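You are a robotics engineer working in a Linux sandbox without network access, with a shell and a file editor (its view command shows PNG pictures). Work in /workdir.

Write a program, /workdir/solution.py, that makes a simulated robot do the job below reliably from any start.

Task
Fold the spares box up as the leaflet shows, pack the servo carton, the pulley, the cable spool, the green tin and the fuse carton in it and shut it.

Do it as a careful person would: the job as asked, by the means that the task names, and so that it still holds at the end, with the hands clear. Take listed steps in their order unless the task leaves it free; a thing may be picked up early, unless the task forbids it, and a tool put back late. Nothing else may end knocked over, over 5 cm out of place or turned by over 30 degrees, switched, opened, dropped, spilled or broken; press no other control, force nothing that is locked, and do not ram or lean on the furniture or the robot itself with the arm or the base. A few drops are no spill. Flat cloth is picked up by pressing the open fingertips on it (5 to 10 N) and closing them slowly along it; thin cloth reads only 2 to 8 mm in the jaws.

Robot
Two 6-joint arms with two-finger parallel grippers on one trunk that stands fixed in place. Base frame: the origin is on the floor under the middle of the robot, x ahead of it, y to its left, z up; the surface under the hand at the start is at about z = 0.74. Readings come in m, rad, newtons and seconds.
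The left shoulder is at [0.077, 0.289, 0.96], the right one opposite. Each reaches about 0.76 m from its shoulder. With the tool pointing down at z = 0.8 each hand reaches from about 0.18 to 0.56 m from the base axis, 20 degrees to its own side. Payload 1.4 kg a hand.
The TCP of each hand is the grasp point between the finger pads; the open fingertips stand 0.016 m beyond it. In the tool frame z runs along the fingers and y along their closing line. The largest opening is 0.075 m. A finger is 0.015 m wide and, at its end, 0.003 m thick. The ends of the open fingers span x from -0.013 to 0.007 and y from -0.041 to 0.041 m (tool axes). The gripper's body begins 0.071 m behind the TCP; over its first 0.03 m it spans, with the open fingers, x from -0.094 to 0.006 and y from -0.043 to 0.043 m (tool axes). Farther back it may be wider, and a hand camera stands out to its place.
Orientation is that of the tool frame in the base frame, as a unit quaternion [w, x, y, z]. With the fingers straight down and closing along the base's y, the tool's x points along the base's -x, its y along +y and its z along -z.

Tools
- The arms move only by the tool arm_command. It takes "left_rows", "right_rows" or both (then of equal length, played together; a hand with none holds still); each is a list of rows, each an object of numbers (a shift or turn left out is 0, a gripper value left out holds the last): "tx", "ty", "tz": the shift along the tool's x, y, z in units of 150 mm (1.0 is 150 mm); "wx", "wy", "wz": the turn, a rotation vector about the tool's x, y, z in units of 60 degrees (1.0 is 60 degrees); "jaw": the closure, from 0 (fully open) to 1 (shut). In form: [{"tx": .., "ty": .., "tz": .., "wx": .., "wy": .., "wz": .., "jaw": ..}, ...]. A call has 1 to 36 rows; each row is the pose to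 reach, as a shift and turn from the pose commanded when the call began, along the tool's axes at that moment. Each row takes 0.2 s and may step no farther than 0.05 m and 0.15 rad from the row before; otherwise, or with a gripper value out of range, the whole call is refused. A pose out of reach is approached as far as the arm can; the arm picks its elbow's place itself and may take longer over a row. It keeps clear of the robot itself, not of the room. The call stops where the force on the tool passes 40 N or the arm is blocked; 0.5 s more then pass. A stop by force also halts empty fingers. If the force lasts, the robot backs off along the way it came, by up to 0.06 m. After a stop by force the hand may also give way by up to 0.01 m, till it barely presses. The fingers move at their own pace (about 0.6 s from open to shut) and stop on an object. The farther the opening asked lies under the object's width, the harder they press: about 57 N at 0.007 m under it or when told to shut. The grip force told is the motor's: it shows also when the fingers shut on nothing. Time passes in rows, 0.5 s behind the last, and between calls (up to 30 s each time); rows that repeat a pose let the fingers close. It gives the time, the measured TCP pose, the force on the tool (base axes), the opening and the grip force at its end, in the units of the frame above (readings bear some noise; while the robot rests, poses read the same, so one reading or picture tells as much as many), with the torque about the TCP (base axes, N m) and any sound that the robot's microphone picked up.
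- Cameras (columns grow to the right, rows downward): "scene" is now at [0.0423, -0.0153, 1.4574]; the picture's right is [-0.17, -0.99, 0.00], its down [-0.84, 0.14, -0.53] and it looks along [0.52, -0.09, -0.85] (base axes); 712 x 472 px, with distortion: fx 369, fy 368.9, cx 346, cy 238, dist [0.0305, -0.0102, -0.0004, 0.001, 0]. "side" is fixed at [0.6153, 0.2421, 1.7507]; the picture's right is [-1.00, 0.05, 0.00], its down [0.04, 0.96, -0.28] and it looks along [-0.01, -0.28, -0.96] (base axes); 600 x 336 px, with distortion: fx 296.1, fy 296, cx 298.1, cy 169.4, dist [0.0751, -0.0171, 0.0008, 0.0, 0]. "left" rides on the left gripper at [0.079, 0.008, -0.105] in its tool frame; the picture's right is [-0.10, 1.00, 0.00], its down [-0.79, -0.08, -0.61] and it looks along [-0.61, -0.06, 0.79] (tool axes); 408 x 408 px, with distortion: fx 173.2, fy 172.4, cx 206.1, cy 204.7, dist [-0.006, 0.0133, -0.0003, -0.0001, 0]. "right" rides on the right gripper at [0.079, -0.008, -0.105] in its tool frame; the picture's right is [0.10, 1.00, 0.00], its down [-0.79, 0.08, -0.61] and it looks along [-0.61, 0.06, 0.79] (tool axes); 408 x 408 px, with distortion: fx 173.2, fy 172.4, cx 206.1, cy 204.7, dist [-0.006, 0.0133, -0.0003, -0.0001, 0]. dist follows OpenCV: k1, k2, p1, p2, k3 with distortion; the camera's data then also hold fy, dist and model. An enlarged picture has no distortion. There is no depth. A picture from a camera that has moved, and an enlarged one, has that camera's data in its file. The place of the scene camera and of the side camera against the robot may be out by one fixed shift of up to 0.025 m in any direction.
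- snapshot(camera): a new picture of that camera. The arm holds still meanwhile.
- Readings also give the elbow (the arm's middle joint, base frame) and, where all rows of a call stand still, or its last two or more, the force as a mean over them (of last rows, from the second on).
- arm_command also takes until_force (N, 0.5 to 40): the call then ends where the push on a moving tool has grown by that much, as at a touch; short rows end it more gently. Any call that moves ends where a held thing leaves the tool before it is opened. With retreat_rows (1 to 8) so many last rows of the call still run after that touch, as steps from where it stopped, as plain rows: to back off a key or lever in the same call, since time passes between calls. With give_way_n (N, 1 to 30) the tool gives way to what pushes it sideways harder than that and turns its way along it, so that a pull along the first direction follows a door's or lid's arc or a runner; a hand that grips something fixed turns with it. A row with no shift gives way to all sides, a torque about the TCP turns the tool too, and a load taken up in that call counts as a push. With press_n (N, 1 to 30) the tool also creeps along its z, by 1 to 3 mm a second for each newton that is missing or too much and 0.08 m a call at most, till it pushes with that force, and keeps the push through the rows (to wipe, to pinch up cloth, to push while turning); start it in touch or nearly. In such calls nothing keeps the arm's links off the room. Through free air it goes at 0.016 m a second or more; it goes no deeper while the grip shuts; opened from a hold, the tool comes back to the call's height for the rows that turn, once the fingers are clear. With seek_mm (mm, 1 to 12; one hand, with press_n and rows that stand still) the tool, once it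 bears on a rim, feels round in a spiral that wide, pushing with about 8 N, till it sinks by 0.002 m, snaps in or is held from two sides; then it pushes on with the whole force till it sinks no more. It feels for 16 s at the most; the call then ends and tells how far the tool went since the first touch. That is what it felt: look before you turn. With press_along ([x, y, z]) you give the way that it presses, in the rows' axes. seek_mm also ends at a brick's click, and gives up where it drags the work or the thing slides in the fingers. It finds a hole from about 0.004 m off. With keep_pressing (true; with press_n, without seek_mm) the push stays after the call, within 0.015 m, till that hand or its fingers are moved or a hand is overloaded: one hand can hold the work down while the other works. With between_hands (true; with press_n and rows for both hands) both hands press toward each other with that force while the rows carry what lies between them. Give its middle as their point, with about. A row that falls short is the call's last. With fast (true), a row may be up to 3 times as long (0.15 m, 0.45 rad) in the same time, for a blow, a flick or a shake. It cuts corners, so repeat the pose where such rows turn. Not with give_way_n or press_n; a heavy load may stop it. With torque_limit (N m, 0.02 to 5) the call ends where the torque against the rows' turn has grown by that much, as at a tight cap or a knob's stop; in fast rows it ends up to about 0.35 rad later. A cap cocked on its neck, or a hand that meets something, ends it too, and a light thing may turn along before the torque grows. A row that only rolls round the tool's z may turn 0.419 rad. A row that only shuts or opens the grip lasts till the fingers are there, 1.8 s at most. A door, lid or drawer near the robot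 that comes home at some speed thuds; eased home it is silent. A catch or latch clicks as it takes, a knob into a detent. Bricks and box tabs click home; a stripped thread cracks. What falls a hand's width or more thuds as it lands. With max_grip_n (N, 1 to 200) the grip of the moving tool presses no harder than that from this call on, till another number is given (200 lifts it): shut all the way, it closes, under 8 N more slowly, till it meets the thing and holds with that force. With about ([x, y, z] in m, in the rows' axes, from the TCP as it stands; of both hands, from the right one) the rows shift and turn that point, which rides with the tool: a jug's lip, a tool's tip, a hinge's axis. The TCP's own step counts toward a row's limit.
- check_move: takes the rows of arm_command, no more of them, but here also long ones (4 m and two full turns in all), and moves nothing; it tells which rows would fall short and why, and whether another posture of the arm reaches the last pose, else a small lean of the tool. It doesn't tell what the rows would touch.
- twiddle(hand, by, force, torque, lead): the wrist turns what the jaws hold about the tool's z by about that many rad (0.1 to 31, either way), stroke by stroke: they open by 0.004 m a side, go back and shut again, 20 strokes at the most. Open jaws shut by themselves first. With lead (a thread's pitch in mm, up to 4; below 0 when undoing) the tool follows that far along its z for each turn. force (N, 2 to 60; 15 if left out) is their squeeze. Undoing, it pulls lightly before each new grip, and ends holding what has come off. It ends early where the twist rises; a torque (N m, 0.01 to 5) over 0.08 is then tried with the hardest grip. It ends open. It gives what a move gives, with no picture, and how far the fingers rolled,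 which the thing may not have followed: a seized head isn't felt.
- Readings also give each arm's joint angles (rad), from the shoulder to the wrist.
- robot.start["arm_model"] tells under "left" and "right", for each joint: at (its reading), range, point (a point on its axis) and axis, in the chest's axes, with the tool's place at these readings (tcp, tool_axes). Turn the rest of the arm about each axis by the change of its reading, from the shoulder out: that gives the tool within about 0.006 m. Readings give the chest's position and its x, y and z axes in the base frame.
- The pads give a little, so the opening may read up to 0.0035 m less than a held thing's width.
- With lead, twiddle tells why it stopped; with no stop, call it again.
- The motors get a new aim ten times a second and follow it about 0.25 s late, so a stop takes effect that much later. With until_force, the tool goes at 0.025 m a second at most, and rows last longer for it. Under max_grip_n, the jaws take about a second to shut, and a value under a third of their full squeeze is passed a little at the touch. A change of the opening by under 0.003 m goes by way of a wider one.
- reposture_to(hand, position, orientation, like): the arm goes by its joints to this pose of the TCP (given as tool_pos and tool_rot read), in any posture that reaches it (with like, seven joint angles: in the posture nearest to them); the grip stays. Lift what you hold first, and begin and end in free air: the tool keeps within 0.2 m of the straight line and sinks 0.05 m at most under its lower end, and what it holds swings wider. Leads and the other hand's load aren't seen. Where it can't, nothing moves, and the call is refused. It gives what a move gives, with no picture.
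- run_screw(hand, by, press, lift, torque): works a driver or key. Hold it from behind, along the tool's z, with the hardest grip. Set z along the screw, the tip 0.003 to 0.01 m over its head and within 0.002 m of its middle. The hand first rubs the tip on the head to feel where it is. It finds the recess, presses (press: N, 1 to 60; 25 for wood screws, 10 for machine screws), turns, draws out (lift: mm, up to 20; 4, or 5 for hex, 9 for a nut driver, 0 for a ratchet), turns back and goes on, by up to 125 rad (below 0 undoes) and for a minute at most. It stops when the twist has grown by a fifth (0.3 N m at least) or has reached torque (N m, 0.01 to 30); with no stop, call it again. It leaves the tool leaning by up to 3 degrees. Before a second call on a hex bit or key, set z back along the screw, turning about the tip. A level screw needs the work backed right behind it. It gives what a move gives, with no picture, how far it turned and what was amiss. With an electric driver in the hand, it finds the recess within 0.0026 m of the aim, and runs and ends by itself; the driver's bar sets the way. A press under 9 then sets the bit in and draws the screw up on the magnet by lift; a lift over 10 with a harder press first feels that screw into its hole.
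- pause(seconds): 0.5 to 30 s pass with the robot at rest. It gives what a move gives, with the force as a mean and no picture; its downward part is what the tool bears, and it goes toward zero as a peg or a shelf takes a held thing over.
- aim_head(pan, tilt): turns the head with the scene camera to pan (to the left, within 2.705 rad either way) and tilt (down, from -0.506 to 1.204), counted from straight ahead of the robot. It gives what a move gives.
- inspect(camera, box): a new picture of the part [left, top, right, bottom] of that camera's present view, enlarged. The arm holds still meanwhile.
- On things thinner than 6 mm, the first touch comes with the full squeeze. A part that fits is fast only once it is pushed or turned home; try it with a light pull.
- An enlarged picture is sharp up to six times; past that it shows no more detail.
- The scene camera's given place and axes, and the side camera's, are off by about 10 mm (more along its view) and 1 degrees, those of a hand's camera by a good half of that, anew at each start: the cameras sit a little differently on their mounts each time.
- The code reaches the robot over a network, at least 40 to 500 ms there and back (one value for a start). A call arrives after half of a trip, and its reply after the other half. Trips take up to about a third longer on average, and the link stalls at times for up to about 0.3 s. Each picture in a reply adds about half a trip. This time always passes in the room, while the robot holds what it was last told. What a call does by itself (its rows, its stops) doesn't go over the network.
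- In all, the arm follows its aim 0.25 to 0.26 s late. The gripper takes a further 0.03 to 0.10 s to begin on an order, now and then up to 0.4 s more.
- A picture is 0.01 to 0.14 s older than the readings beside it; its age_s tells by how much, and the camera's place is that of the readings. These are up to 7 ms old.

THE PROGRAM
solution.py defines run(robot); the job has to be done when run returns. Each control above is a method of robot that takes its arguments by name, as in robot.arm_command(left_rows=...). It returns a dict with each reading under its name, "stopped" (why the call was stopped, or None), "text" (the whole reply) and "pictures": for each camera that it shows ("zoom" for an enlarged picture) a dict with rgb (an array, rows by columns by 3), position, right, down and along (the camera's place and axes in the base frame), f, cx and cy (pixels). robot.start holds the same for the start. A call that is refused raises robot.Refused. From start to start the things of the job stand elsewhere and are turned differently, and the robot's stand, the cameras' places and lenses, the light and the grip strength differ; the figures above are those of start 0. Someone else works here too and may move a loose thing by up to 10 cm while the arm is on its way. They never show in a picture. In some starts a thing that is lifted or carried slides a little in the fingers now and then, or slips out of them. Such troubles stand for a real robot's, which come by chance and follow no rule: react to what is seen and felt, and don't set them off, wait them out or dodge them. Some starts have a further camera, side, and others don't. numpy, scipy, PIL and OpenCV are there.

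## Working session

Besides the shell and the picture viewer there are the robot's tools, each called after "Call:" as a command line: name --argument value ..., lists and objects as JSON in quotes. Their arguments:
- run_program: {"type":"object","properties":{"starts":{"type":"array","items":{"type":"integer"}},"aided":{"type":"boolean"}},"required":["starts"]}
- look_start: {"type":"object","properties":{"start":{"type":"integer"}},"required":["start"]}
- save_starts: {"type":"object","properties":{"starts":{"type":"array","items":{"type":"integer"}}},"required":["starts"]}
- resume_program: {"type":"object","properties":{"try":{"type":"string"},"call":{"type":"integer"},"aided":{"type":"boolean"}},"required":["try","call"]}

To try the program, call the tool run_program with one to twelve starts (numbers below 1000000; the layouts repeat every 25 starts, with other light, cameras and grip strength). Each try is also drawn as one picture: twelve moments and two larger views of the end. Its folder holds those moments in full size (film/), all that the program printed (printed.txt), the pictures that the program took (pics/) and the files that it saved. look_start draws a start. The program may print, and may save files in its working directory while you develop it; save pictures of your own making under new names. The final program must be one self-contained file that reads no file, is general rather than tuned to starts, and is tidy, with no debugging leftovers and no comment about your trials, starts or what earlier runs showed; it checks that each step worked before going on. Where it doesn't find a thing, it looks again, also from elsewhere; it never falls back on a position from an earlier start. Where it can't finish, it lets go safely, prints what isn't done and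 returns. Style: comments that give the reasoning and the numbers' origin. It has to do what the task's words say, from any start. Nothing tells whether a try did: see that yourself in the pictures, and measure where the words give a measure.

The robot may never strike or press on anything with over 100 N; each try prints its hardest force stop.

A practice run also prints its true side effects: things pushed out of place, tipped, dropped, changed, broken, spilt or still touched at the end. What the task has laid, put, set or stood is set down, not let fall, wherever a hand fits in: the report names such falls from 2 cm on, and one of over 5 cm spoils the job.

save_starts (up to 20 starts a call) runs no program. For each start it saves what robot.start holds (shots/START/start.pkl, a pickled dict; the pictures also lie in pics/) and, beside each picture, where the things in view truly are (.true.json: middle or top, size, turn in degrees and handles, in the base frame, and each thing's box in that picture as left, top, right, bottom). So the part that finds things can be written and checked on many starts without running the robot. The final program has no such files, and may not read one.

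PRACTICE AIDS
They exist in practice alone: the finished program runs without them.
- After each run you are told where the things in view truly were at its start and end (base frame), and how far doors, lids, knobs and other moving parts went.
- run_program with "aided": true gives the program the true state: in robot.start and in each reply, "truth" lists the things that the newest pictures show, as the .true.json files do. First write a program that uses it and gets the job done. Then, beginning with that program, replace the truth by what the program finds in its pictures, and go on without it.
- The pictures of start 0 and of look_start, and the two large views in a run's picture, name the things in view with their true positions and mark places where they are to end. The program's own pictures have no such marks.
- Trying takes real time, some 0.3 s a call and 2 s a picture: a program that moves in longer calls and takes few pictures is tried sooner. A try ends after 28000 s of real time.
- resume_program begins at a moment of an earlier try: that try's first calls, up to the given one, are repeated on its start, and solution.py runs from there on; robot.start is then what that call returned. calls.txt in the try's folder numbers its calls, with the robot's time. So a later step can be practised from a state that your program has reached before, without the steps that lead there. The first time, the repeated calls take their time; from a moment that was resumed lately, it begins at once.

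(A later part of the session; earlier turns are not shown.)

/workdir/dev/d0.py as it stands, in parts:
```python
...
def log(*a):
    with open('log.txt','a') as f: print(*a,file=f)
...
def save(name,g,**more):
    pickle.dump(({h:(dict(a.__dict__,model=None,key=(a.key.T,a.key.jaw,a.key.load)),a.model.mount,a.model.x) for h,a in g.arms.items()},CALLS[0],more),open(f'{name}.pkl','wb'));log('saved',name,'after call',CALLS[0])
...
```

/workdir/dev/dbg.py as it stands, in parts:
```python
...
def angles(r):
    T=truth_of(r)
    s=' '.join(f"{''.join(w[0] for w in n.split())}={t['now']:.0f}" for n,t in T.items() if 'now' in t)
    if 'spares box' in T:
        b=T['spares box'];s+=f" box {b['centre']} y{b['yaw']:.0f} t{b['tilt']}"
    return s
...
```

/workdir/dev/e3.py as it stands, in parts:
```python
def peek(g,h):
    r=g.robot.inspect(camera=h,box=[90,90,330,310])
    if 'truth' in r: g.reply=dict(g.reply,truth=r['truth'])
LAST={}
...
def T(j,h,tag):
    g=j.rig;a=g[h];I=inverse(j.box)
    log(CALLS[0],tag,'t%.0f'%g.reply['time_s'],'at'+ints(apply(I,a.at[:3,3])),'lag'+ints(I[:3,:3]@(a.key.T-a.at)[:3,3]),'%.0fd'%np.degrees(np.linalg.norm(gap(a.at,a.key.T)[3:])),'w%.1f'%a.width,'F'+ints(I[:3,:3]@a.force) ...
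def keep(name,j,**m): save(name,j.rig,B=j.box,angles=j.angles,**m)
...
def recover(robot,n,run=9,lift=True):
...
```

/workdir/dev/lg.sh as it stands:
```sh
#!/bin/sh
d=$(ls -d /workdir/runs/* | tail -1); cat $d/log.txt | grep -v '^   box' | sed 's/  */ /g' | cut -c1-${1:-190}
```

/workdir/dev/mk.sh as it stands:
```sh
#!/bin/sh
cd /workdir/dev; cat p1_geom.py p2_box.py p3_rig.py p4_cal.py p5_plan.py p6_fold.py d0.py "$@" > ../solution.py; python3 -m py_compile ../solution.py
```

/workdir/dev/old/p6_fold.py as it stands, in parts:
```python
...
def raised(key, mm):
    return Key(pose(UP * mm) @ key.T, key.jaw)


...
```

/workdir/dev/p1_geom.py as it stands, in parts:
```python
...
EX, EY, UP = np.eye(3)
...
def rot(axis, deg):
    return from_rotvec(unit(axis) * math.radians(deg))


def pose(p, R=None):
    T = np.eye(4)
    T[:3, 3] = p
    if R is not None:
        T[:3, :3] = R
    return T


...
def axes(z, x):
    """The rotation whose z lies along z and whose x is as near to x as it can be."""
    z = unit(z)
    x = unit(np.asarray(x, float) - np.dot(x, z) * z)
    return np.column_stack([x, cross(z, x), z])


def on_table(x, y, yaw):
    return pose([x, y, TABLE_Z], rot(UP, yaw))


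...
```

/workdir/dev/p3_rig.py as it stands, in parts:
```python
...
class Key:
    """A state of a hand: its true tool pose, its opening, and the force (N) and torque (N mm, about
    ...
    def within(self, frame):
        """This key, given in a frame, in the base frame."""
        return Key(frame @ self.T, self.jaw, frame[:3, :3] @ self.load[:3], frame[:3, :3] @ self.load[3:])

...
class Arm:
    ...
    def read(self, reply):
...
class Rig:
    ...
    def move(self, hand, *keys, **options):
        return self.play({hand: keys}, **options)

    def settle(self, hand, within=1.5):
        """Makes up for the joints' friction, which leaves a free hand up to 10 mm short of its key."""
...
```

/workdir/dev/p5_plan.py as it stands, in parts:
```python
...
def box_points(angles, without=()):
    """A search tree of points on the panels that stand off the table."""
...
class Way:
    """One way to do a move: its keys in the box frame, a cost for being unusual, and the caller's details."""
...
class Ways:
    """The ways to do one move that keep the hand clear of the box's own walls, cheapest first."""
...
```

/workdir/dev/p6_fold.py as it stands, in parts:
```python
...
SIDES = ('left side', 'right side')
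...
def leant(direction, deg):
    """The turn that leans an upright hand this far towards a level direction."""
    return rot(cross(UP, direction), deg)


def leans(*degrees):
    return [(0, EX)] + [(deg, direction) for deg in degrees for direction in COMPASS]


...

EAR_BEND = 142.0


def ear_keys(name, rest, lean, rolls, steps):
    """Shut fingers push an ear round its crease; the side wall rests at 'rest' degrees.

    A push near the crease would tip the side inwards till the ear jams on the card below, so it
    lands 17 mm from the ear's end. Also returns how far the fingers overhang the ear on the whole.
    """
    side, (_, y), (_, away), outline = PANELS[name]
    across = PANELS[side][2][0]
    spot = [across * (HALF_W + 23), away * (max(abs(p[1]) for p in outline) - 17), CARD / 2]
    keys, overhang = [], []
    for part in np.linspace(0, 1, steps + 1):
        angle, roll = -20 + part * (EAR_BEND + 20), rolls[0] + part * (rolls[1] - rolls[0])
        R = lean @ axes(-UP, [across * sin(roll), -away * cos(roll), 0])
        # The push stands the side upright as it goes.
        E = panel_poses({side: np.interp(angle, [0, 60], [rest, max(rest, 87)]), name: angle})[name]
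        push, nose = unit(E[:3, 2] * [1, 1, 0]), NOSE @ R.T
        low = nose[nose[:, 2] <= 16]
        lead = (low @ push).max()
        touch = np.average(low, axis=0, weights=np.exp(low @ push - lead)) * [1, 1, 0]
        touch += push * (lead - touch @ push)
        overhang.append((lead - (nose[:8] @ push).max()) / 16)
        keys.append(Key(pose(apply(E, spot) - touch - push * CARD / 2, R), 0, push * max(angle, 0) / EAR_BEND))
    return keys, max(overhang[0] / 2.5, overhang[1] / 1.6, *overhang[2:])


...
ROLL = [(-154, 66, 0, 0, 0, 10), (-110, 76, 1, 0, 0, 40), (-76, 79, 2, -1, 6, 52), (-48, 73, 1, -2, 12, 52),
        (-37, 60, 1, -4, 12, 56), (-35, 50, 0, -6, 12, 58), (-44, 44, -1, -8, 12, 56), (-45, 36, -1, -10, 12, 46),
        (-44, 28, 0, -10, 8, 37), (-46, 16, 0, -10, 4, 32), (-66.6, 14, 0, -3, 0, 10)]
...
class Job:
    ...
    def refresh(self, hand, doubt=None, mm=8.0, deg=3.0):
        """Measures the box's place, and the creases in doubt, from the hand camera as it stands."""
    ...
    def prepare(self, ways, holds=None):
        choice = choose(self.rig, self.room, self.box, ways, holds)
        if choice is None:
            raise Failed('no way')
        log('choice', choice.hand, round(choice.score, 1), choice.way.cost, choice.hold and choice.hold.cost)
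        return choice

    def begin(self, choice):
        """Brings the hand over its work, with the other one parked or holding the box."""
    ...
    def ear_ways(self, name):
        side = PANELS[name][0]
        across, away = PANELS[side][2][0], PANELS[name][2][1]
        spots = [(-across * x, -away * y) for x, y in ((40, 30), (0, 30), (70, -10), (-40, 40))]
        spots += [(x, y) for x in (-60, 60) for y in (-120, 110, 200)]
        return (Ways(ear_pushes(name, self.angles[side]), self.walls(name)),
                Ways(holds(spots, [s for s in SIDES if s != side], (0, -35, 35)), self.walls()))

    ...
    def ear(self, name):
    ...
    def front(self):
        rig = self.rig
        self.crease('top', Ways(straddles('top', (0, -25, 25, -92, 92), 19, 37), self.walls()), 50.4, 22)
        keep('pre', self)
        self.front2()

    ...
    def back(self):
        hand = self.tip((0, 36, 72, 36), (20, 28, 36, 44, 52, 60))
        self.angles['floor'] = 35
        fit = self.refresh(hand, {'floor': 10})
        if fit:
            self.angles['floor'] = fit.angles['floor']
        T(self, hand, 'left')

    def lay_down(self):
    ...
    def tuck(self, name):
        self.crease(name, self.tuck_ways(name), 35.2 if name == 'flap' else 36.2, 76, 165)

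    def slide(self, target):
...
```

```bash
cd /workdir/dev; cat > e2.py <<'EOF'
@guarded
def run(robot):
    j,g=recover(robot,275)
    for n in SIDES: j.angles.setdefault(n,78)
    for s in ('left','right'):
        for e in ('front','back'): j.angles.setdefault(f'{s} {e} ear',80)
    j.front()
    keep('front',j)
    if LAST.get('inner wall',0)<75: return
    j.slide(on_table(380,40,-130))
    j.back()
    keep('back',j)
    j.slide(on_table(270,-90,-135))
    keep('slid',j)
    for n in ('left wing','right wing','flap'): j.tuck(n)
    keep('tucks',j)
    j.lay_down()
    keep('laid',j)
EOF
./mk.sh e3.py e2.py; echo ok
```

```text
ok
```

Call:
resume_program --try "038_start16" --call 275 --aided true

```text
start 16: the program ran to its end; ended at 910 s after 101 calls; force stops 0; side effects: none; picture: runs/040_start16/film.png
truly, at the start (base frame, m): spares box middle [0.343, 0.111, 0.741], turned -84.0 degrees; servo carton middle [0.406, 0.399, 0.757], turned 139.0 degrees; spares box inside top [0.345, 0.112, 0.743], turned -84.0 degrees; pulley middle [0.334, 0.469, 0.756], turned 139.0 degrees; cable spool middle [0.473, 0.474, 0.756], turned 139.0 degrees; green tin middle [0.412, 0.559, 0.756], turned 139.0 degrees; fuse carton middle [0.526, 0.551, 0.755], turned 139.0 degrees; spares box right front ear middle [0.257, -0.033, 0.741], turned to -0.0 degrees (shut 90.0, open 0.0); spares box front wall middle [0.244, 0.1, 0.741], turned to -0.0 degrees (shut 90.0, open 0.0); spares box wall top middle [0.219, 0.098, 0.741], turned to -0.0 degrees (shut 90.0, open 0.0); spares box inner wall middle [0.193, 0.095, 0.741], turned to -0.0 degrees (shut 90.0, open 0.0); spares box right side middle [0.358, -0.022, 0.741], turned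 to 0.0 degrees (shut 90.0, open 0.0); spares tray middle [0.432, 0.503, 0.746], turned 139.0 degrees; spares box left side middle [0.328, 0.245, 0.741], turned to 0.0 degrees (shut 90.0, open 0.0); spares box right back ear middle [0.456, -0.011, 0.741], turned to 0.0 degrees (shut 90.0, open 0.0); spares box back wall middle [0.442, 0.122, 0.741], turned to -0.0 degrees (shut 90.0, open 0.0)
truly, at the end (base frame, m): spares box middle [0.278, -0.091, 0.741], turned -135.0 degrees; servo carton middle [0.406, 0.399, 0.757], turned 139.0 degrees; spares box inside top [0.279, -0.092, 0.743], turned -135.0 degrees; pulley middle [0.334, 0.469, 0.756], turned 139.0 degrees; cable spool middle [0.473, 0.474, 0.756], turned 139.0 degrees; green tin middle [0.412, 0.559, 0.756], turned 139.0 degrees; fuse carton middle [0.526, 0.551, 0.755], turned 139.0 degrees; spares box left lid wing middle [0.498, -0.135, 0.787], turned to 0.3 degrees (shut 90.0, open 0.0); spares box lid middle [0.408, -0.221, 0.785], turned to 9.9 degrees (shut 90.0, open 0.0); spares box lid flap middle [0.465, -0.277, 0.825], turned to 0.0 degrees (shut 90.0, open 0.0); spares box left back ear middle [0.395, -0.084, 0.764], turned to 78.5 degrees (shut 90.0, open 0.0); spares box back wall middle [0.348, -0.16, 0.748], turned to 16.1 degrees (shut 90.0, open 0.0); yellow duster middle [0.557, -0.351, 0.756]; wash dish middle [0.561, -0.349, 0.753], turned -90.0 degrees; spares box left side middle [0.357, -0.011, 0.764], turned to 89.4 degrees (shut 90.0, open 0.0); spares box right lid wing middle [0.323, -0.31, 0.787], turned to 0.4 degrees (shut 90.0, open 0.0)
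truly, parts that move: spares box right front ear turns from 90 (shut) to 0 (open) degrees: -0 at the start, -0 to 105.2 on the way, 89.6 at the end; spares box front wall turns from 90 (shut) to 0 (open) degrees: -0 at the start, -0.2 to 90.6 on the way, 89.5 at the end; spares box wall top turns from 90 (shut) to 0 (open) degrees: -0 at the start, -0 to 97.4 on the way, 77.6 at the end; spares box inner wall turns from 90 (shut) to 0 (open) degrees: -0 at the start, -1.5 to 108.3 on the way, 101.3 at the end; spares box right side turns from 90 (shut) to 0 (open) degrees: 0 at the start, 0 to 90.2 on the way, 89 at the end; spares box left side turns from 90 (shut) to 0 (open) degrees: 0 at the start, 0 to 90.2 on the way, 89.4 at the end; spares box right back ear turns from 90 (shut) to 0 (open) degrees: 0 at the start, 0 to 85.5 on the way, 77.1 at the end; spares box back wall turns from 90 (shut) to 0 (open) degrees: -0 at the start, -0.4 to 49.6 on the way, 16.1 at the end
```

```bash
cd /workdir/dev; ./lg.sh 200 | grep -v ' fit'
```

```text
recovered [431. 7.] -92.0 {'right back ear': 75.5, 'left front ear': 79.5, 'right side': 78.1, 'top': 4.3, 'right front ear': 79.7, 'left back ear': 77.6}
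choice right 15.0 10.0 None
top 25 1 -20
 rest 3 wt=4 rfe=80 lfe=80 rs=78 ls=75 rbe=76 box (434 10 741 -92 0)
285 stroke 63 t712 at(29 -134 22) lag(-4 6 4) 2d w51.9 F(-2 -1 18) iw=12 wt=36 box (432 9 742 -92 0) 
286 held t719 at(28 -135 20) lag(-3 7 5) 2d w49.3 F(-2 -0 18) wt=14 iw=-1 
 rest 12 box (437 10 742 -92 0)
292 stroke 61 t730 at(29 -133 21) lag(-4 7 4) 2d w49.3 F(-1 -1 17) iw=11 wt=47 
293 held t736 at(30 -134 20) lag(-5 8 5) 2d w47.0 F(-1 -0 17) iw=0 wt=20 
 rest 21 lbe=77 box (441 9 742 -92 0)
299 stroke 57 t751 at(28 -130 20) lag(-3 7 3) 2d w49.7 F(-1 -4 19) iw=12 wt=60 box (438 9 742 -92 0) 
300 held t758 at(28 -130 20) lag(-3 7 3) 2d w49.7 F(-1 -2 18) 
 rest 33 iw=-0 wt=32 box (441 10 742 -92 0)
saved pre after call 303
choice left 15.4 7.95 1.6800000000000002
roll (-65, -1, -20)
311 lift 0 t780 at(-65 -144 7) lag(-0 -2 -1) 0d w65.7 F(-1 1 1) 
312 lift 1 t781 at(-64 -135 8) lag(-1 -0 0) 0d w65.6 F(1 0 -1) 
313 lift 2 t782 at(-64 -127 21) lag(-1 -1 1) 1d w60.4 F(0 -1 -1) iw=2 wt=38 fw=4 
314 lift 3 t784 at(-64 -116 38) lag(-1 -2 2) 1d w49.7 F(0 -1 0) iw=5 wt=49 fw=10 
315 lift 4 t785 at(-65 -101 54) lag(-0 -2 3) 1d w40.4 F(-0 -3 -2) wt=55 fw=23 
316 lift 5 t787 at(-65 -86 67) lag(0 4 1) 1d w34.5 F(-1 -4 0) fw=39 
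317 lift 6 t789 at(-65 -65 72) lag(0 8 0) 1d w30.5 F(0 -4 1) iw=7 wt=58 fw=58 
320 lifted t799 at(-68 -166 94) lag(3 6 4) 2d w10.1 F(0 1 0) iw=1 wt=33 fw=31 
saved roll after call 320
323 key 0 t803 at(-65 -161 66) lag(0 0 1) 0d w10.1 F(-0 0 1) 
324 key 1 t804 at(-65 -133 80) lag(-0 1 -2) 0d w39.8 F(-0 -2 2) iw=5 wt=47 fw=39 
325 key 2 t806 at(-65 -104 79) lag(-0 1 -1) 0d w52.0 F(-0 -2 2) iw=7 wt=55 fw=58 
326 key 3 t808 at(-64 -79 71) lag(-1 4 -2) 1d w52.0 F(1 -1 3) lfe=87 wt=60 fw=75 rfe=85 
327 key 4 t809 at(-63 -63 59) lag(-2 -3 -3) 1d w56.0 F(-0 -1 4) lfe=108 iw=10 fw=91 rs=80 ls=79 rfe=105 
329 key 5 t811 at(-63 -62 48) lag(-2 -2 -3) 1d w57.8 F(1 -0 5) wt=73 iw=13 rs=85 ls=85 
330 key 6 t813 at(-62 -71 39) lag(-3 -2 1) 1d w56.8 F(0 2 8) lfe=90 wt=94 fw=82 rs=90 ls=90 rfe=90 
332 key 7 t814 at(-62 -67 35) lag(-3 -2 -3) 1d w45.9 F(0 1 9) wt=89 iw=24 
334 down t816 at(-67 -65 11) lag(2 2 6) 1d w32.4 F(2 1 5) iw=54 fw=88 wt=97 
335 closed t819 at(-67 -70 12) lag(0 0 0) 0d w10.5 F(-0 -0 -2) iw=108 wt=70 stopped in row 5 (left hand): the held thing left the tool; the comman
337 pinched t821 at(-66 -71 12) lag(-1 1 0) 0d w8.6 F(1 2 0) wt=72 
338 opened t822 at(-66 -71 12) lag(-1 1 -0) 0d w29.5 F(0 1 -0) iw=104 wt=75 
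340 left t824 at(-68 -73 78) lag(1 2 4) 1d w29.5 F(0 -0 -0) 
saved front after call 341
choice left 25.0 0.0 None
352 slid t848 at(-109 -3 84) lag(-0 2 6) 1d w30.0 F(0 0 -1) box (389 39 742 -129 0) 
choice right 24.1 0.8999999999999999 None
359 tipped 36 t863 at(110 54 52) lag(1 -5 -8) 2d w2.3 F(2 -2 6) rs=88 bw=20 iw=101 wt=77 l=14 box (408 27 795 -129 34) 
360 tipped 72 t866 at(110 78 75) lag(2 2 -24) 2d w2.1 F(1 -2 9) rbe=80 bw=28 iw=105 wt=74 l=32 box (431 7 831 -129 59) 
362 tipped 36 t881 at(113 50 37) lag(-2 0 7) 1d w2.1 F(-0 0 2) rbe=82 bw=22 iw=102 wt=77 l=10 box (405 25 770 -129 22) 
364 left t884 at(113 41 107) lag(-4 -0 7) 1d w30.0 F(1 -0 0) box (400 28 741 -129 0) 
saved back after call 364
choice left 25.0 0.0 None
373 slid t903 at(-120 -6 87) lag(1 3 5) 1d w30.2 F(-0 0 -1) bw=16 box (278 -91 741 -135 0) 
saved slid after call 373
choice right 22.6 0.0 None
left wing 205 1 0
Traceback (most recent call last):
 File "solution.py", line 1564, in run
 try: f(robot)
 File "solution.py", line 1582, in run
 for n in ('left wing','right wing','flap'): j.tuck(n)
 File "solution.py", line 1445, in tuck
 self.crease(name, self.tuck_ways(name), 35.2 if name == 'flap' else 36.2, 76, 165)
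 File "solution.py", line 1275, in crease
AttributeError: 'NoneType' object has no attribute 'angles'
```

View /workdir/runs/040_start16/film.png

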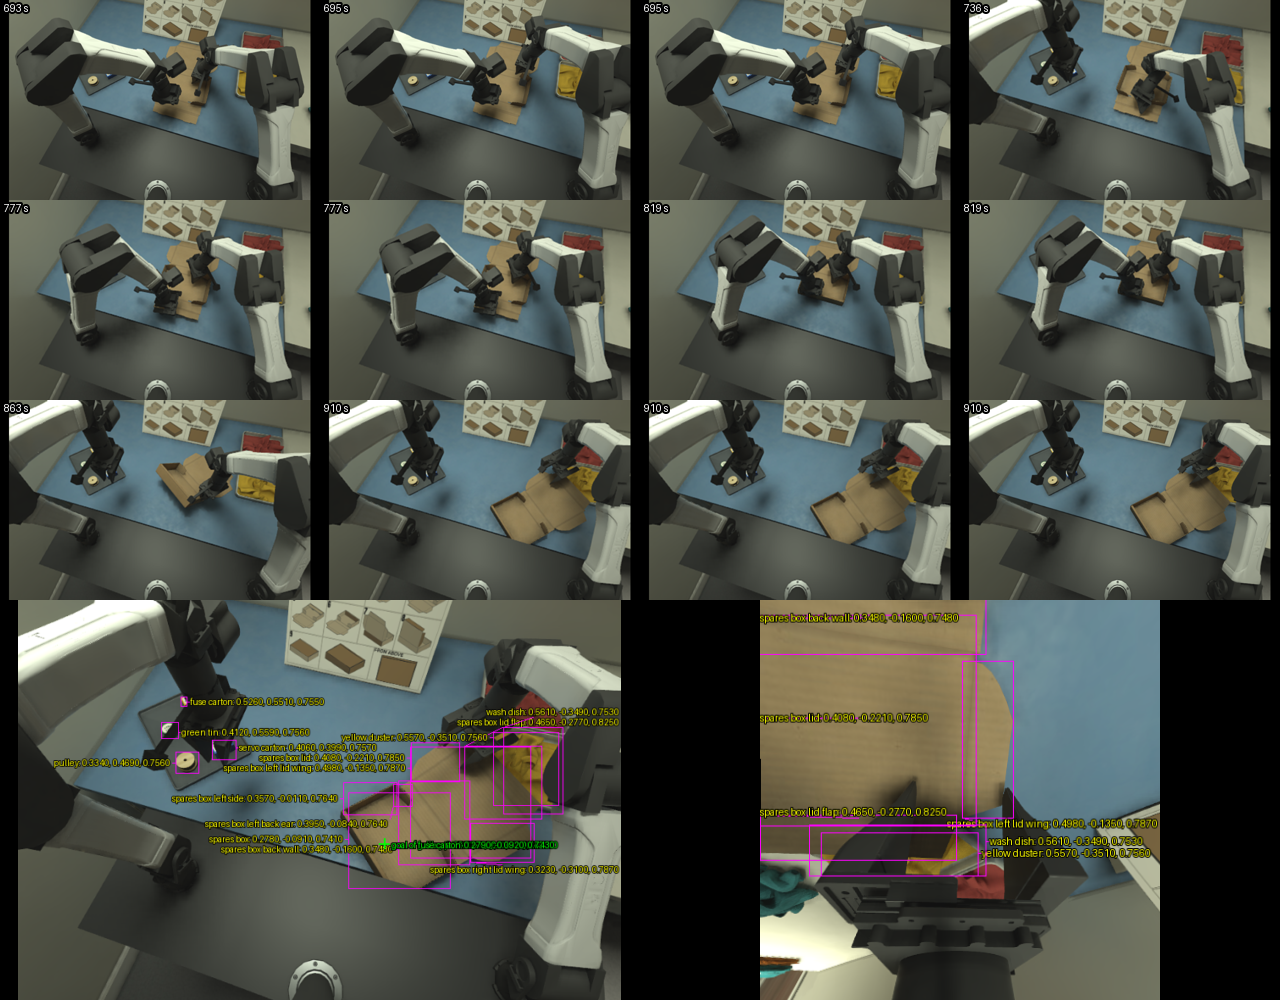

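```bash
cd /workdir/runs; grep -E 'bent|held|left t|ear' 038_start16/log.txt | sed 's/  */ /g' | cut -c1-170 | head -40; grep -il -E 'click|sound' */log.txt */printed.txt */calls.txt; tail -30 040_start16/calls.txt | cut -c1-200; ls 040_start16/pics | tail -30
```

```text
left front ear (40, 40)
187 bent t415 at(-80 -41 27) lag(5 1 -1) 1d w0.7 F(-1 -2 0) lfe=133 ls=78 
189 held t428 at(-77 -39 26) lag(1 -1 0) 0d w0.7 F(-0 -1 0) 
191 left t430 at(-67 -70 82) lag(-2 2 4) 1d w0.7 F(-0 0 -0) lfe=80 rbe=-1 ls=74 
right front ear (60, 60)
198 bent t459 at(86 -53 26) lag(-6 5 -0) 1d w0.0 F(1 -2 2) rfe=140 rs=89 
200 held t472 at(80 -47 26) lag(-0 -2 -1) 0d w0.0 F(0 -1 0) rfe=136 rs=84 
202 left t474 at(63 -66 84) lag(6 -3 3) 1d w0.0 F(0 0 -1) rfe=80 rs=78 
left back ear (40, 40)
209 bent t500 at(-84 52 25) lag(5 -4 1) 1d w0.8 F(-0 -0 1) lbe=143 ls=84 
213 held t516 at(-78 47 26) lag(-0 1 -0) 0d w0.7 F(-0 -0 0) lbe=136 ls=80 
215 left t518 at(-70 73 81) lag(-7 -1 5) 1d w0.7 F(-1 0 -0) lbe=79 ls=73 
right back ear (80, 80)
222 bent t545 at(86 61 26) lag(-4 -7 -0) 1d w0.0 F(-1 3 1) rbe=140 rs=87 
226 held t560 at(82 54 27) lag(0 0 -1) 0d w0.0 F(-0 1 1) rbe=133 rs=78 
228 left t562 at(70 73 82) lag(3 -1 4) 1d w0.0 F(1 -2 -1) rbe=77 
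saved ears after call 229
236 held t592 at(28 -127 21) lag(-3 -1 5) 2d w52.2 F(-1 1 19) 
243 held t609 at(28 -130 19) lag(-3 3 6) 1d w46.3 F(-1 -1 18) 
250 held t631 at(28 -131 22) lag(-3 3 3) 1d w57.8 F(-0 -1 19) 
257 held t653 at(30 -131 19) lag(-5 7 5) 2d w44.1 F(-0 -1 17) iw=1 wt=26 box (443 11 742 -91 0) 
296 left t714 at(-68 -70 82) lag(3 2 5) 1d w30.7 F(-1 0 -0) lfe=80 rs=81 iw=45 wt=45 fw=52 ls=81 rfe=80 
347 838.8 s arm_command
348 841.4 s arm_command
349 844.9 s arm_command
350 846.7 s arm_command
351 848.4 s arm_command
352 848.5 s snapshot
353 852.2 s arm_command
354 855.9 s arm_command
355 856.0 s snapshot
356 857.9 s arm_command
357 858.9 s arm_command
358 860.7 s arm_command
359 863.3 s arm_command
360 865.8 s arm_command
361 878.4 s pause
362 880.9 s arm_command
363 883.5 s arm_command
364 883.6 s snapshot
365 887.7 s arm_command
366 891.0 s arm_command
367 891.1 s snapshot
368 892.8 s arm_command
369 895.5 s arm_command
370 899.7 s arm_command
371 901.1 s arm_command
372 902.8 s arm_command
373 902.9 s snapshot
374 906.5 s arm_command
375 910.2 s arm_command
376 910.3 s snapshot
355_right.json
355_right.png
359_left.json
359_left.png
373_left.json
373_left.png
382_zoom.json
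382_zoom.png
385_zoom.json
385_zoom.png
387_zoom.json
387_zoom.png
391_zoom.json
391_zoom.png
394_left.json
394_left.png
400_left.json
400_left.png
406_left.json
406_left.png
409_right.json
409_right.png
419_right.json
419_right.png
422_left.json
422_left.png
428_left.json
428_left.png
432_right.json
432_right.png
```

```bash
cd /workdir; cat dev/mm.py; python3 - <<'EOF'
from PIL import Image
n=['385_zoom','387_zoom','391_zoom','394_left','400_left','419_right']
ims=[Image.open(f'/workdir/runs/040_start16/pics/{k}.png').convert('RGB').resize((480,480)) for k in n]
M=Image.new('RGB',(1440,960))
for i,m in enumerate(ims): M.paste(m,(i%3*480,i//3*480))
M.save('/workdir/dev/a.png')
EOF
```

```text
# mm.py run cols width n1 n2 ... (picture numbers or a-b) -> dev/a.png
import sys,glob,os
from PIL import Image,ImageDraw
d=sorted(glob.glob('/workdir/runs/*'))[-1] if sys.argv[1]=='last' else glob.glob(f'/workdir/runs/{sys.argv[1]}*')[0]
cols,w=int(sys.argv[2]),int(sys.argv[3]);F=sorted(glob.glob(d+'/pics/*.png'),key=lambda f:int(os.path.basename(f).split('_')[0]))
sel=[]
for a in sys.argv[4:]:
    if a[0]=='-': sel+=F[int(a):];continue
    lo,hi=(a.split('-')+[a])[:2] if '-' in a else (a,a)
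    sel+=[f for f in F if int(lo)<=int(os.path.basename(f).split('_')[0])<=int(hi)]
if os.path.exists('/workdir/dev/a.png'): os.remove('/workdir/dev/a.png')
ims=[Image.open(f).convert('RGB') for f in sel];h=max(int(i.size[1]*w/i.size[0]) for i in ims)
M=Image.new('RGB',(cols*w,h*((len(ims)+cols-1)//cols)))
for k,(f,i) in enumerate(zip(sel,ims)):
    i=i.resize((w,int(i.size[1]*w/i.size[0])),Image.LANCZOS);ImageDraw.Draw(i).text((3,3),os.path.basename(f)[:-4],fill=(255,255,0));M.paste(i,(k%cols*w,k//cols*h))
M.save('/workdir/dev/a.png');print(len(sel))
```

View /workdir/dev/a.png

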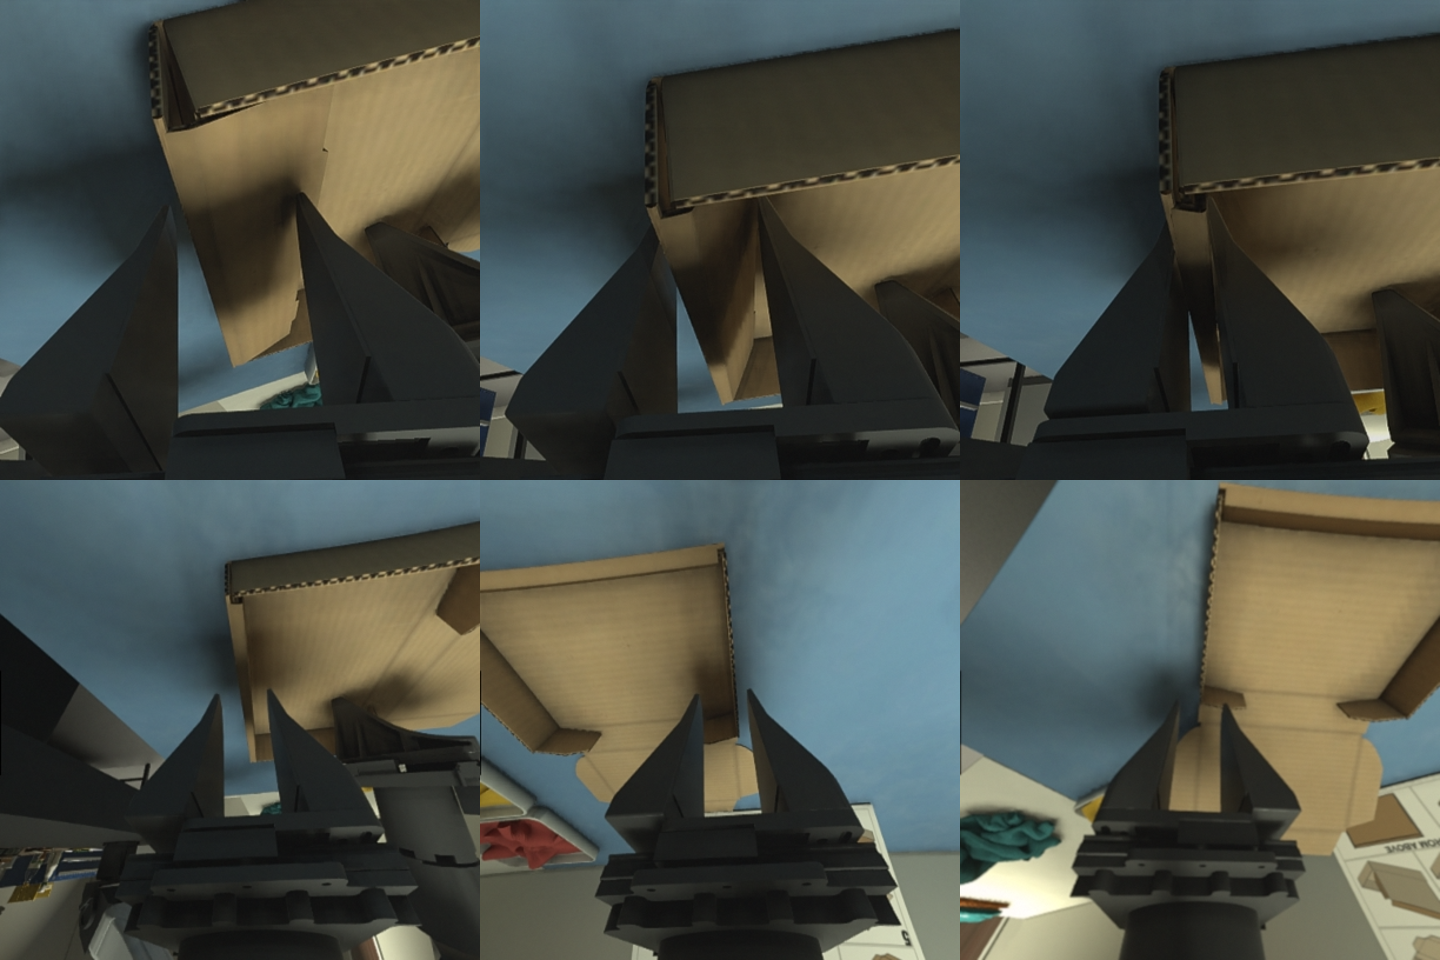

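```bash
cd /workdir/dev; python3 - <<'EOF'
s=open('p6_fold.py').read()
s=s.replace("EAR_BEND = 142.0\n","EAR_BEND = {-1: 142.0, 1: 163.0}\n")
s=s.replace("-20 + part * (EAR_BEND + 20)","-20 + part * (EAR_BEND[away] + 20)").replace("max(angle, 0) / EAR_BEND)","max(angle, 0) / EAR_BEND[away])")
open('p6_fold.py','w').write(s)
EOF
cat > e2.py <<'EOF'
@guarded
def run(robot):
    j,g=recover(robot,341)
    log(j.angles)
    if j.angles.get('front',0)<80: return
    j.angles.update({'front': 90, 'top': 90, 'inner': 90, 'left side': 89, 'right side': 89, 'left front ear': 90, 'right front ear': 90,'left back ear':78,'right back ear':78})
    ways=[]
    for x,(deg,d),roll in itertools.product((-60,60),leans(10,20),(90,-90)):
        k=Key(pose([x,-73,47],leant(d,deg)@axes(-UP,rot(UP,roll)@EX)),0)
        ways.append(Way([k.raised(50),k],0.3*deg))
    c=j.prepare(Ways(ways,box_points({})));h=c.hand;j.begin(c);j.refresh(h)
    k=c.way.keys[1].within(j.box)
    g.move(h,k.raised(10),hold=1);g.settle(h);T(j,h,'over')
    for f in (4,10,20,28):
        g.move(h,Key(k.T,0,-f*UP),hold=2);peek(g,h);T(j,h,f'press {f}')
    log(g.reply['text'][-600:])
    g.move(h,k.raised(0),k.raised(60),hold=1);peek(g,h);T(j,h,'off')
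    for n in ('left back ear','right back ear'): j.ear(n)
    keep('ears',j)
    j.slide(on_table(380,40,-130))
    j.back()
    keep('back',j)
EOF
./mk.sh e3.py e2.py; echo ok
```

```text
ok
```

Call:
resume_program --try "040_start16" --call 341 --aided true

```text
start 16: the program ran to its end; ended at 991 s after 66 calls; force stops 1, the hardest at 40 N; side effects: none; picture: runs/041_start16/film.png
truly, at the start (base frame, m): spares box middle [0.343, 0.111, 0.741], turned -84.0 degrees; servo carton middle [0.406, 0.399, 0.757], turned 139.0 degrees; spares box inside top [0.345, 0.112, 0.743], turned -84.0 degrees; pulley middle [0.334, 0.469, 0.756], turned 139.0 degrees; cable spool middle [0.473, 0.474, 0.756], turned 139.0 degrees; green tin middle [0.412, 0.559, 0.756], turned 139.0 degrees; fuse carton middle [0.526, 0.551, 0.755], turned 139.0 degrees; spares box right front ear middle [0.257, -0.033, 0.741], turned to -0.0 degrees (shut 90.0, open 0.0); spares box front wall middle [0.244, 0.1, 0.741], turned to -0.0 degrees (shut 90.0, open 0.0); spares box wall top middle [0.219, 0.098, 0.741], turned to -0.0 degrees (shut 90.0, open 0.0); spares box inner wall middle [0.193, 0.095, 0.741], turned to -0.0 degrees (shut 90.0, open 0.0); spares box right side middle [0.358, -0.022, 0.741], turned to 0.0 degrees (shut 90.0, open 0.0); spares tray middle [0.432, 0.503, 0.746], turned 139.0 degrees; spares box left side middle [0.328, 0.245, 0.741], turned to 0.0 degrees (shut 90.0, open 0.0); spares box right back ear middle [0.456, -0.011, 0.741], turned to 0.0 degrees (shut 90.0, open 0.0); spares box back wall middle [0.442, 0.122, 0.741], turned to -0.0 degrees (shut 90.0, open 0.0)
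truly, at the end (base frame, m): spares box middle [0.399, 0.022, 0.768], turned -130.0 degrees; servo carton middle [0.406, 0.399, 0.757], turned 139.0 degrees; spares box inside top [0.401, 0.02, 0.769], turned -130.0 degrees; pulley middle [0.334, 0.469, 0.756], turned 139.0 degrees; cable spool middle [0.473, 0.474, 0.756], turned 139.0 degrees; green tin middle [0.412, 0.559, 0.756], turned 139.0 degrees; fuse carton middle [0.526, 0.551, 0.755], turned 139.0 degrees; spares box right side middle [0.333, -0.069, 0.79], turned to 89.2 degrees (shut 90.0, open 0.0); spares box right front ear middle [0.299, -0.003, 0.816], turned to 89.6 degrees (shut 90.0, open 0.0); spares box right back ear middle [0.405, -0.097, 0.762], turned to 80.0 degrees (shut 90.0, open 0.0); spares box wall top middle [0.359, 0.056, 0.837], turned to 79.9 degrees (shut 90.0, open 0.0); spares box inner wall middle [0.356, 0.058, 0.815], turned to 99.1 degrees (shut 90.0, open 0.0); spares box front wall middle [0.35, 0.063, 0.816], turned to 89.5 degrees (shut 90.0, open 0.0); spares box back wall middle [0.471, -0.039, 0.741], turned to 20.5 degrees (shut 90.0, open 0.0); spares box right lid wing middle [0.465, -0.196, 0.754], turned to 0.5 degrees (shut 90.0, open 0.0); spares box lid middle [0.543, -0.099, 0.753], turned to 9.6 degrees (shut 90.0, open 0.0)
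truly, parts that move: spares box right front ear turns from 90 (shut) to 0 (open) degrees: -0 at the start, -0 to 103.6 on the way, 89.6 at the end; spares box front wall turns from 90 (shut) to 0 (open) degrees: -0 at the start, -0.2 to 89.8 on the way, 89.5 at the end; spares box wall top turns from 90 (shut) to 0 (open) degrees: -0 at the start, -0 to 95.5 on the way, 79.9 at the end; spares box inner wall turns from 90 (shut) to 0 (open) degrees: -0 at the start, -1.5 to 108.1 on the way, 99.1 at the end; spares box right side turns from 90 (shut) to 0 (open) degrees: 0 at the start, 0 to 90.2 on the way, 89.2 at the end; spares box left side turns from 90 (shut) to 0 (open) degrees: 0 at the start, 0 to 90.3 on the way, 89.4 at the end; spares box right back ear turns from 90 (shut) to 0 (open) degrees: 0 at the start, 0 to 104.1 on the way, 80 at the end; spares box back wall turns from 90 (shut) to 0 (open) degrees: -0 at the start, -0.1 to 49.5 on the way, 20.5 at the end
```

```bash
cd /workdir/dev; ./lg.sh 200 | grep -v ' fit'
```

```text
recovered [437. 1.] -91.0 {'left front ear': 89.6, 'right side': 88.5, 'top': 75.6, 'right back ear': 74.9, 'inner': 103.2, 'front': 89.6, 'left side': 88.5, 'right front ear': 89.6}
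{'left front ear': 89.6, 'right side': 88.5, 'top': 75.6, 'right back ear': 74.9, 'inner': 103.2, 'front': 89.6, 'left side': 88.5, 'right front ear': 89.6}
choice left 25.0 0.0 None
350 over t836 at(-61 -73 57) lag(1 -0 -0) 0d w0.2 F(-1 0 0) wt=76 iw=103 fw=90 ls=88 lbe=77 rs=88 rbe=75 box (440 4 741 -91 0) 
 !! 351 heard: click, click
352 press 4 t837 at(-61 -73 50) lag(1 0 -3) 0d w0.2 F(-1 -0 7) lfe=90 wt=81 iw=98 
354 press 10 t838 at(-61 -73 49) lag(1 -0 -2) 0d w0.2 F(0 1 13) 
356 press 20 t840 at(-61 -73 47) lag(1 0 -0) 1d w0.2 F(0 1 22) wt=88 iw=91 
358 press 28 t841 at(-63 -74 45) lag(3 1 2) 1d w0.2 F(0 0 28) 
 0.574]
left_elbow: [0.2232, 0.188, 1.1537]
right_tool_pos: [0.2575, -0.4025, 0.9719]
right_tool_rot: [0.008, -0.01, 1.0, -0.002]
right_ft_force: [0.6, -0.7, 1.0]
right_mean force: [0.38, 0.05, 0.29]
right_wrist_torque: [0.0, 0.03, 0.0]
right_grip_width: 0.0
right_grip_force: 0.0
right_joint angles: [-0.4, -0.054, 0.0, 1.908, 1.271, 1.569, -0.421]
right_elbow: [0.0644, -0.303, 1.2239]
left joints allow a turn about the tool's z of: [2.793, -1.396]
chest position: [-0.0, -0.0001, 0.9599]
chest axes: [[1.0, 0.0, 0.0003], [0.0, 1.0, 0.0001], [-0.0003, -0.0001, 1.0]]
head pan, tilt: [0.311, 1.152]
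360 off t843 at(-62 -74 102) lag(2 1 5) 1d w0.2 F(-2 -3 -0) 
choice left 12.6 8.42449010995812 3.18
left back ear (-40, 50)
367 bent t870 at(-97 39 22) lag(6 2 3) 1d w0.2 F(1 2 0) lbe=107 box (413 15 741 -84 0) 
370 held t884 at(-92 40 25) lag(1 1 -0) 0d w0.2 F(-0 0 -0) lbe=99 box (411 14 741 -83 0) 
372 left t887 at(-48 96 84) lag(-7 1 1) 1d w0.2 F(-0 0 0) lbe=78 
choice right 14.1 7.094964194626674 3.12
right back ear (-60, 30)
380 bent t916 at(99 40 22) lag(-6 3 2) 1d w0.0 F(-1 3 0) rbe=104 box (384 3 742 -90 0) 
383 held t931 at(95 42 25) lag(-1 1 0) 0d w0.0 F(-0 1 -0) rbe=96 box (382 3 742 -91 0) 
385 left t933 at(49 95 83) lag(8 0 2) 2d w0.0 F(-1 1 -1) rbe=76 
saved ears after call 386
choice left 25.0 0.0 None
395 slid t956 at(-111 -3 86) lag(-3 2 4) 1d w30.1 F(-0 1 -0) box (386 35 741 -130 0) 
choice right 24.1 0.8999999999999999 None
402 tipped 36 t970 at(109 53 52) lag(3 -3 -9) 2d w2.0 F(1 -2 6) bw=18 l=15 box (403 24 796 -130 33) 
403 tipped 72 t973 at(109 76 74) lag(3 3 -23) 2d w2.0 F(0 -1 11) rbe=80 bw=28 iw=99 wt=80 l=31 lbe=80 box (426 4 831 -130 60) 
405 tipped 36 t988 at(110 48 37) lag(1 1 7) 1d w2.0 F(-1 -1 -0) bw=23 l=10 box (400 24 771 -130 23) 
407 left t991 at(113 38 108) lag(-3 0 6) 1d w30.3 F(1 0 -1) bw=20 box (399 22 768 -130 21) 
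saved back after call 407
```

```bash
cd /workdir/dev
python3 - <<'EOF'
s=open('p6_fold.py').read()
s=s.replace("for y in (-120, 110, 200)]","for y in (-120, 110, 200) if y > 0 or not self.angles.get('front')]")
open('p6_fold.py','w').write(s)
EOF
cat > e2.py <<'EOF'
@guarded
def run(robot):
    j,g=recover(robot,360)
    log(j.angles)
    if j.angles.get('front',0)<80: return
    j.angles.update({'front': 90, 'top': 90, 'inner': 90, 'left side': 89, 'right side': 89, 'left front ear': 90, 'right front ear': 90,'left back ear':78,'right back ear':78})
    for n in ('left back ear','right back ear'): j.ear(n)
    keep('ears',j)
    j.slide(on_table(380,40,-130))
    keep('slid0',j)
    j.back()
    keep('back',j)
    if j.angles['floor']<25: return
    j.slide(on_table(270,-60,-135))
    keep('slid',j)
    for n in ('left wing','right wing','flap'): j.tuck(n)
    keep('tucks',j)
    j.lay_down()
    keep('laid',j)
EOF
./mk.sh e3.py e2.py; echo ok
```

```text
ok
```

Call:
resume_program --try "041_start16" --call 360 --aided true

```text
start 16: the program ran to its end; ended at 1341 s after 187 calls; force stops 0; side effects: wash dish1 was pushed out of place; picture: runs/042_start16/film.png
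truly, at the start (base frame, m): spares box middle [0.343, 0.111, 0.741], turned -84.0 degrees; servo carton middle [0.406, 0.399, 0.757], turned 139.0 degrees; spares box inside top [0.345, 0.112, 0.743], turned -84.0 degrees; pulley middle [0.334, 0.469, 0.756], turned 139.0 degrees; cable spool middle [0.473, 0.474, 0.756], turned 139.0 degrees; green tin middle [0.412, 0.559, 0.756], turned 139.0 degrees; fuse carton middle [0.526, 0.551, 0.755], turned 139.0 degrees; spares box right front ear middle [0.257, -0.033, 0.741], turned to -0.0 degrees (shut 90.0, open 0.0); spares box front wall middle [0.244, 0.1, 0.741], turned to -0.0 degrees (shut 90.0, open 0.0); spares box wall top middle [0.219, 0.098, 0.741], turned to -0.0 degrees (shut 90.0, open 0.0); spares box inner wall middle [0.193, 0.095, 0.741], turned to -0.0 degrees (shut 90.0, open 0.0); spares box right side middle [0.358, -0.022, 0.741], turned to 0.0 degrees (shut 90.0, open 0.0); spares tray middle [0.432, 0.503, 0.746], turned 139.0 degrees; spares box left side middle [0.328, 0.245, 0.741], turned to 0.0 degrees (shut 90.0, open 0.0); spares box right back ear middle [0.456, -0.011, 0.741], turned to 0.0 degrees (shut 90.0, open 0.0); spares box back wall middle [0.442, 0.122, 0.741], turned to -0.0 degrees (shut 90.0, open 0.0)
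truly, at the end (base frame, m): spares box middle [0.283, -0.054, 0.741], turned -137.0 degrees; servo carton middle [0.406, 0.399, 0.757], turned 139.0 degrees; spares box inside top [0.284, -0.055, 0.743], turned -137.0 degrees; pulley middle [0.334, 0.469, 0.756], turned 139.0 degrees; cable spool middle [0.473, 0.474, 0.756], turned 139.0 degrees; green tin middle [0.412, 0.559, 0.756], turned 139.0 degrees; fuse carton middle [0.526, 0.551, 0.755], turned 139.0 degrees; spares box left side middle [0.364, 0.021, 0.764], turned to 91.6 degrees (shut 90.0, open 0.0); spares box left back ear middle [0.394, -0.049, 0.763], turned to 93.1 degrees (shut 90.0, open 0.0); spares box wall top middle [0.233, 0.0, 0.787], turned to 88.7 degrees (shut 90.0, open 0.0); spares box front wall middle [0.23, 0.002, 0.764], turned to 89.4 degrees (shut 90.0, open 0.0); spares box back wall middle [0.348, -0.125, 0.753], turned to 30.0 degrees (shut 90.0, open 0.0); spares box left lid wing middle [0.476, -0.11, 0.815], turned to 102.1 degrees (shut 90.0, open 0.0); spares box lid middle [0.404, -0.185, 0.799], turned to -0.6 degrees (shut 90.0, open 0.0); spares box right back ear middle [0.268, -0.165, 0.764], turned to 94.5 degrees (shut 90.0, open 0.0); spares box right side middle [0.201, -0.13, 0.764], turned to 89.1 degrees (shut 90.0, open 0.0)
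truly, parts that move: spares box right front ear turns from 90 (shut) to 0 (open) degrees: -0 at the start, -0 to 89.6 on the way, 89.6 at the end; spares box front wall turns from 90 (shut) to 0 (open) degrees: -0 at the start, -0 to 89.6 on the way, 89.4 at the end; spares box wall top turns from 90 (shut) to 0 (open) degrees: -0 at the start, -0 to 89.1 on the way, 88.7 at the end; spares box inner wall turns from 90 (shut) to 0 (open) degrees: -0 at the start, -0 to 103.2 on the way, 90.1 at the end; spares box right side turns from 90 (shut) to 0 (open) degrees: 0 at the start, 0 to 89.6 on the way, 89.1 at the end; spares box left side turns from 90 (shut) to 0 (open) degrees: 0 at the start, 0 to 91.7 on the way, 91.6 at the end; spares box right back ear turns from 90 (shut) to 0 (open) degrees: 0 at the start, 0 to 167.1 on the way, 94.5 at the end; spares box back wall turns from 90 (shut) to 0 (open) degrees: -0 at the start, -0.2 to 71.6 on the way, 30 at the end
```

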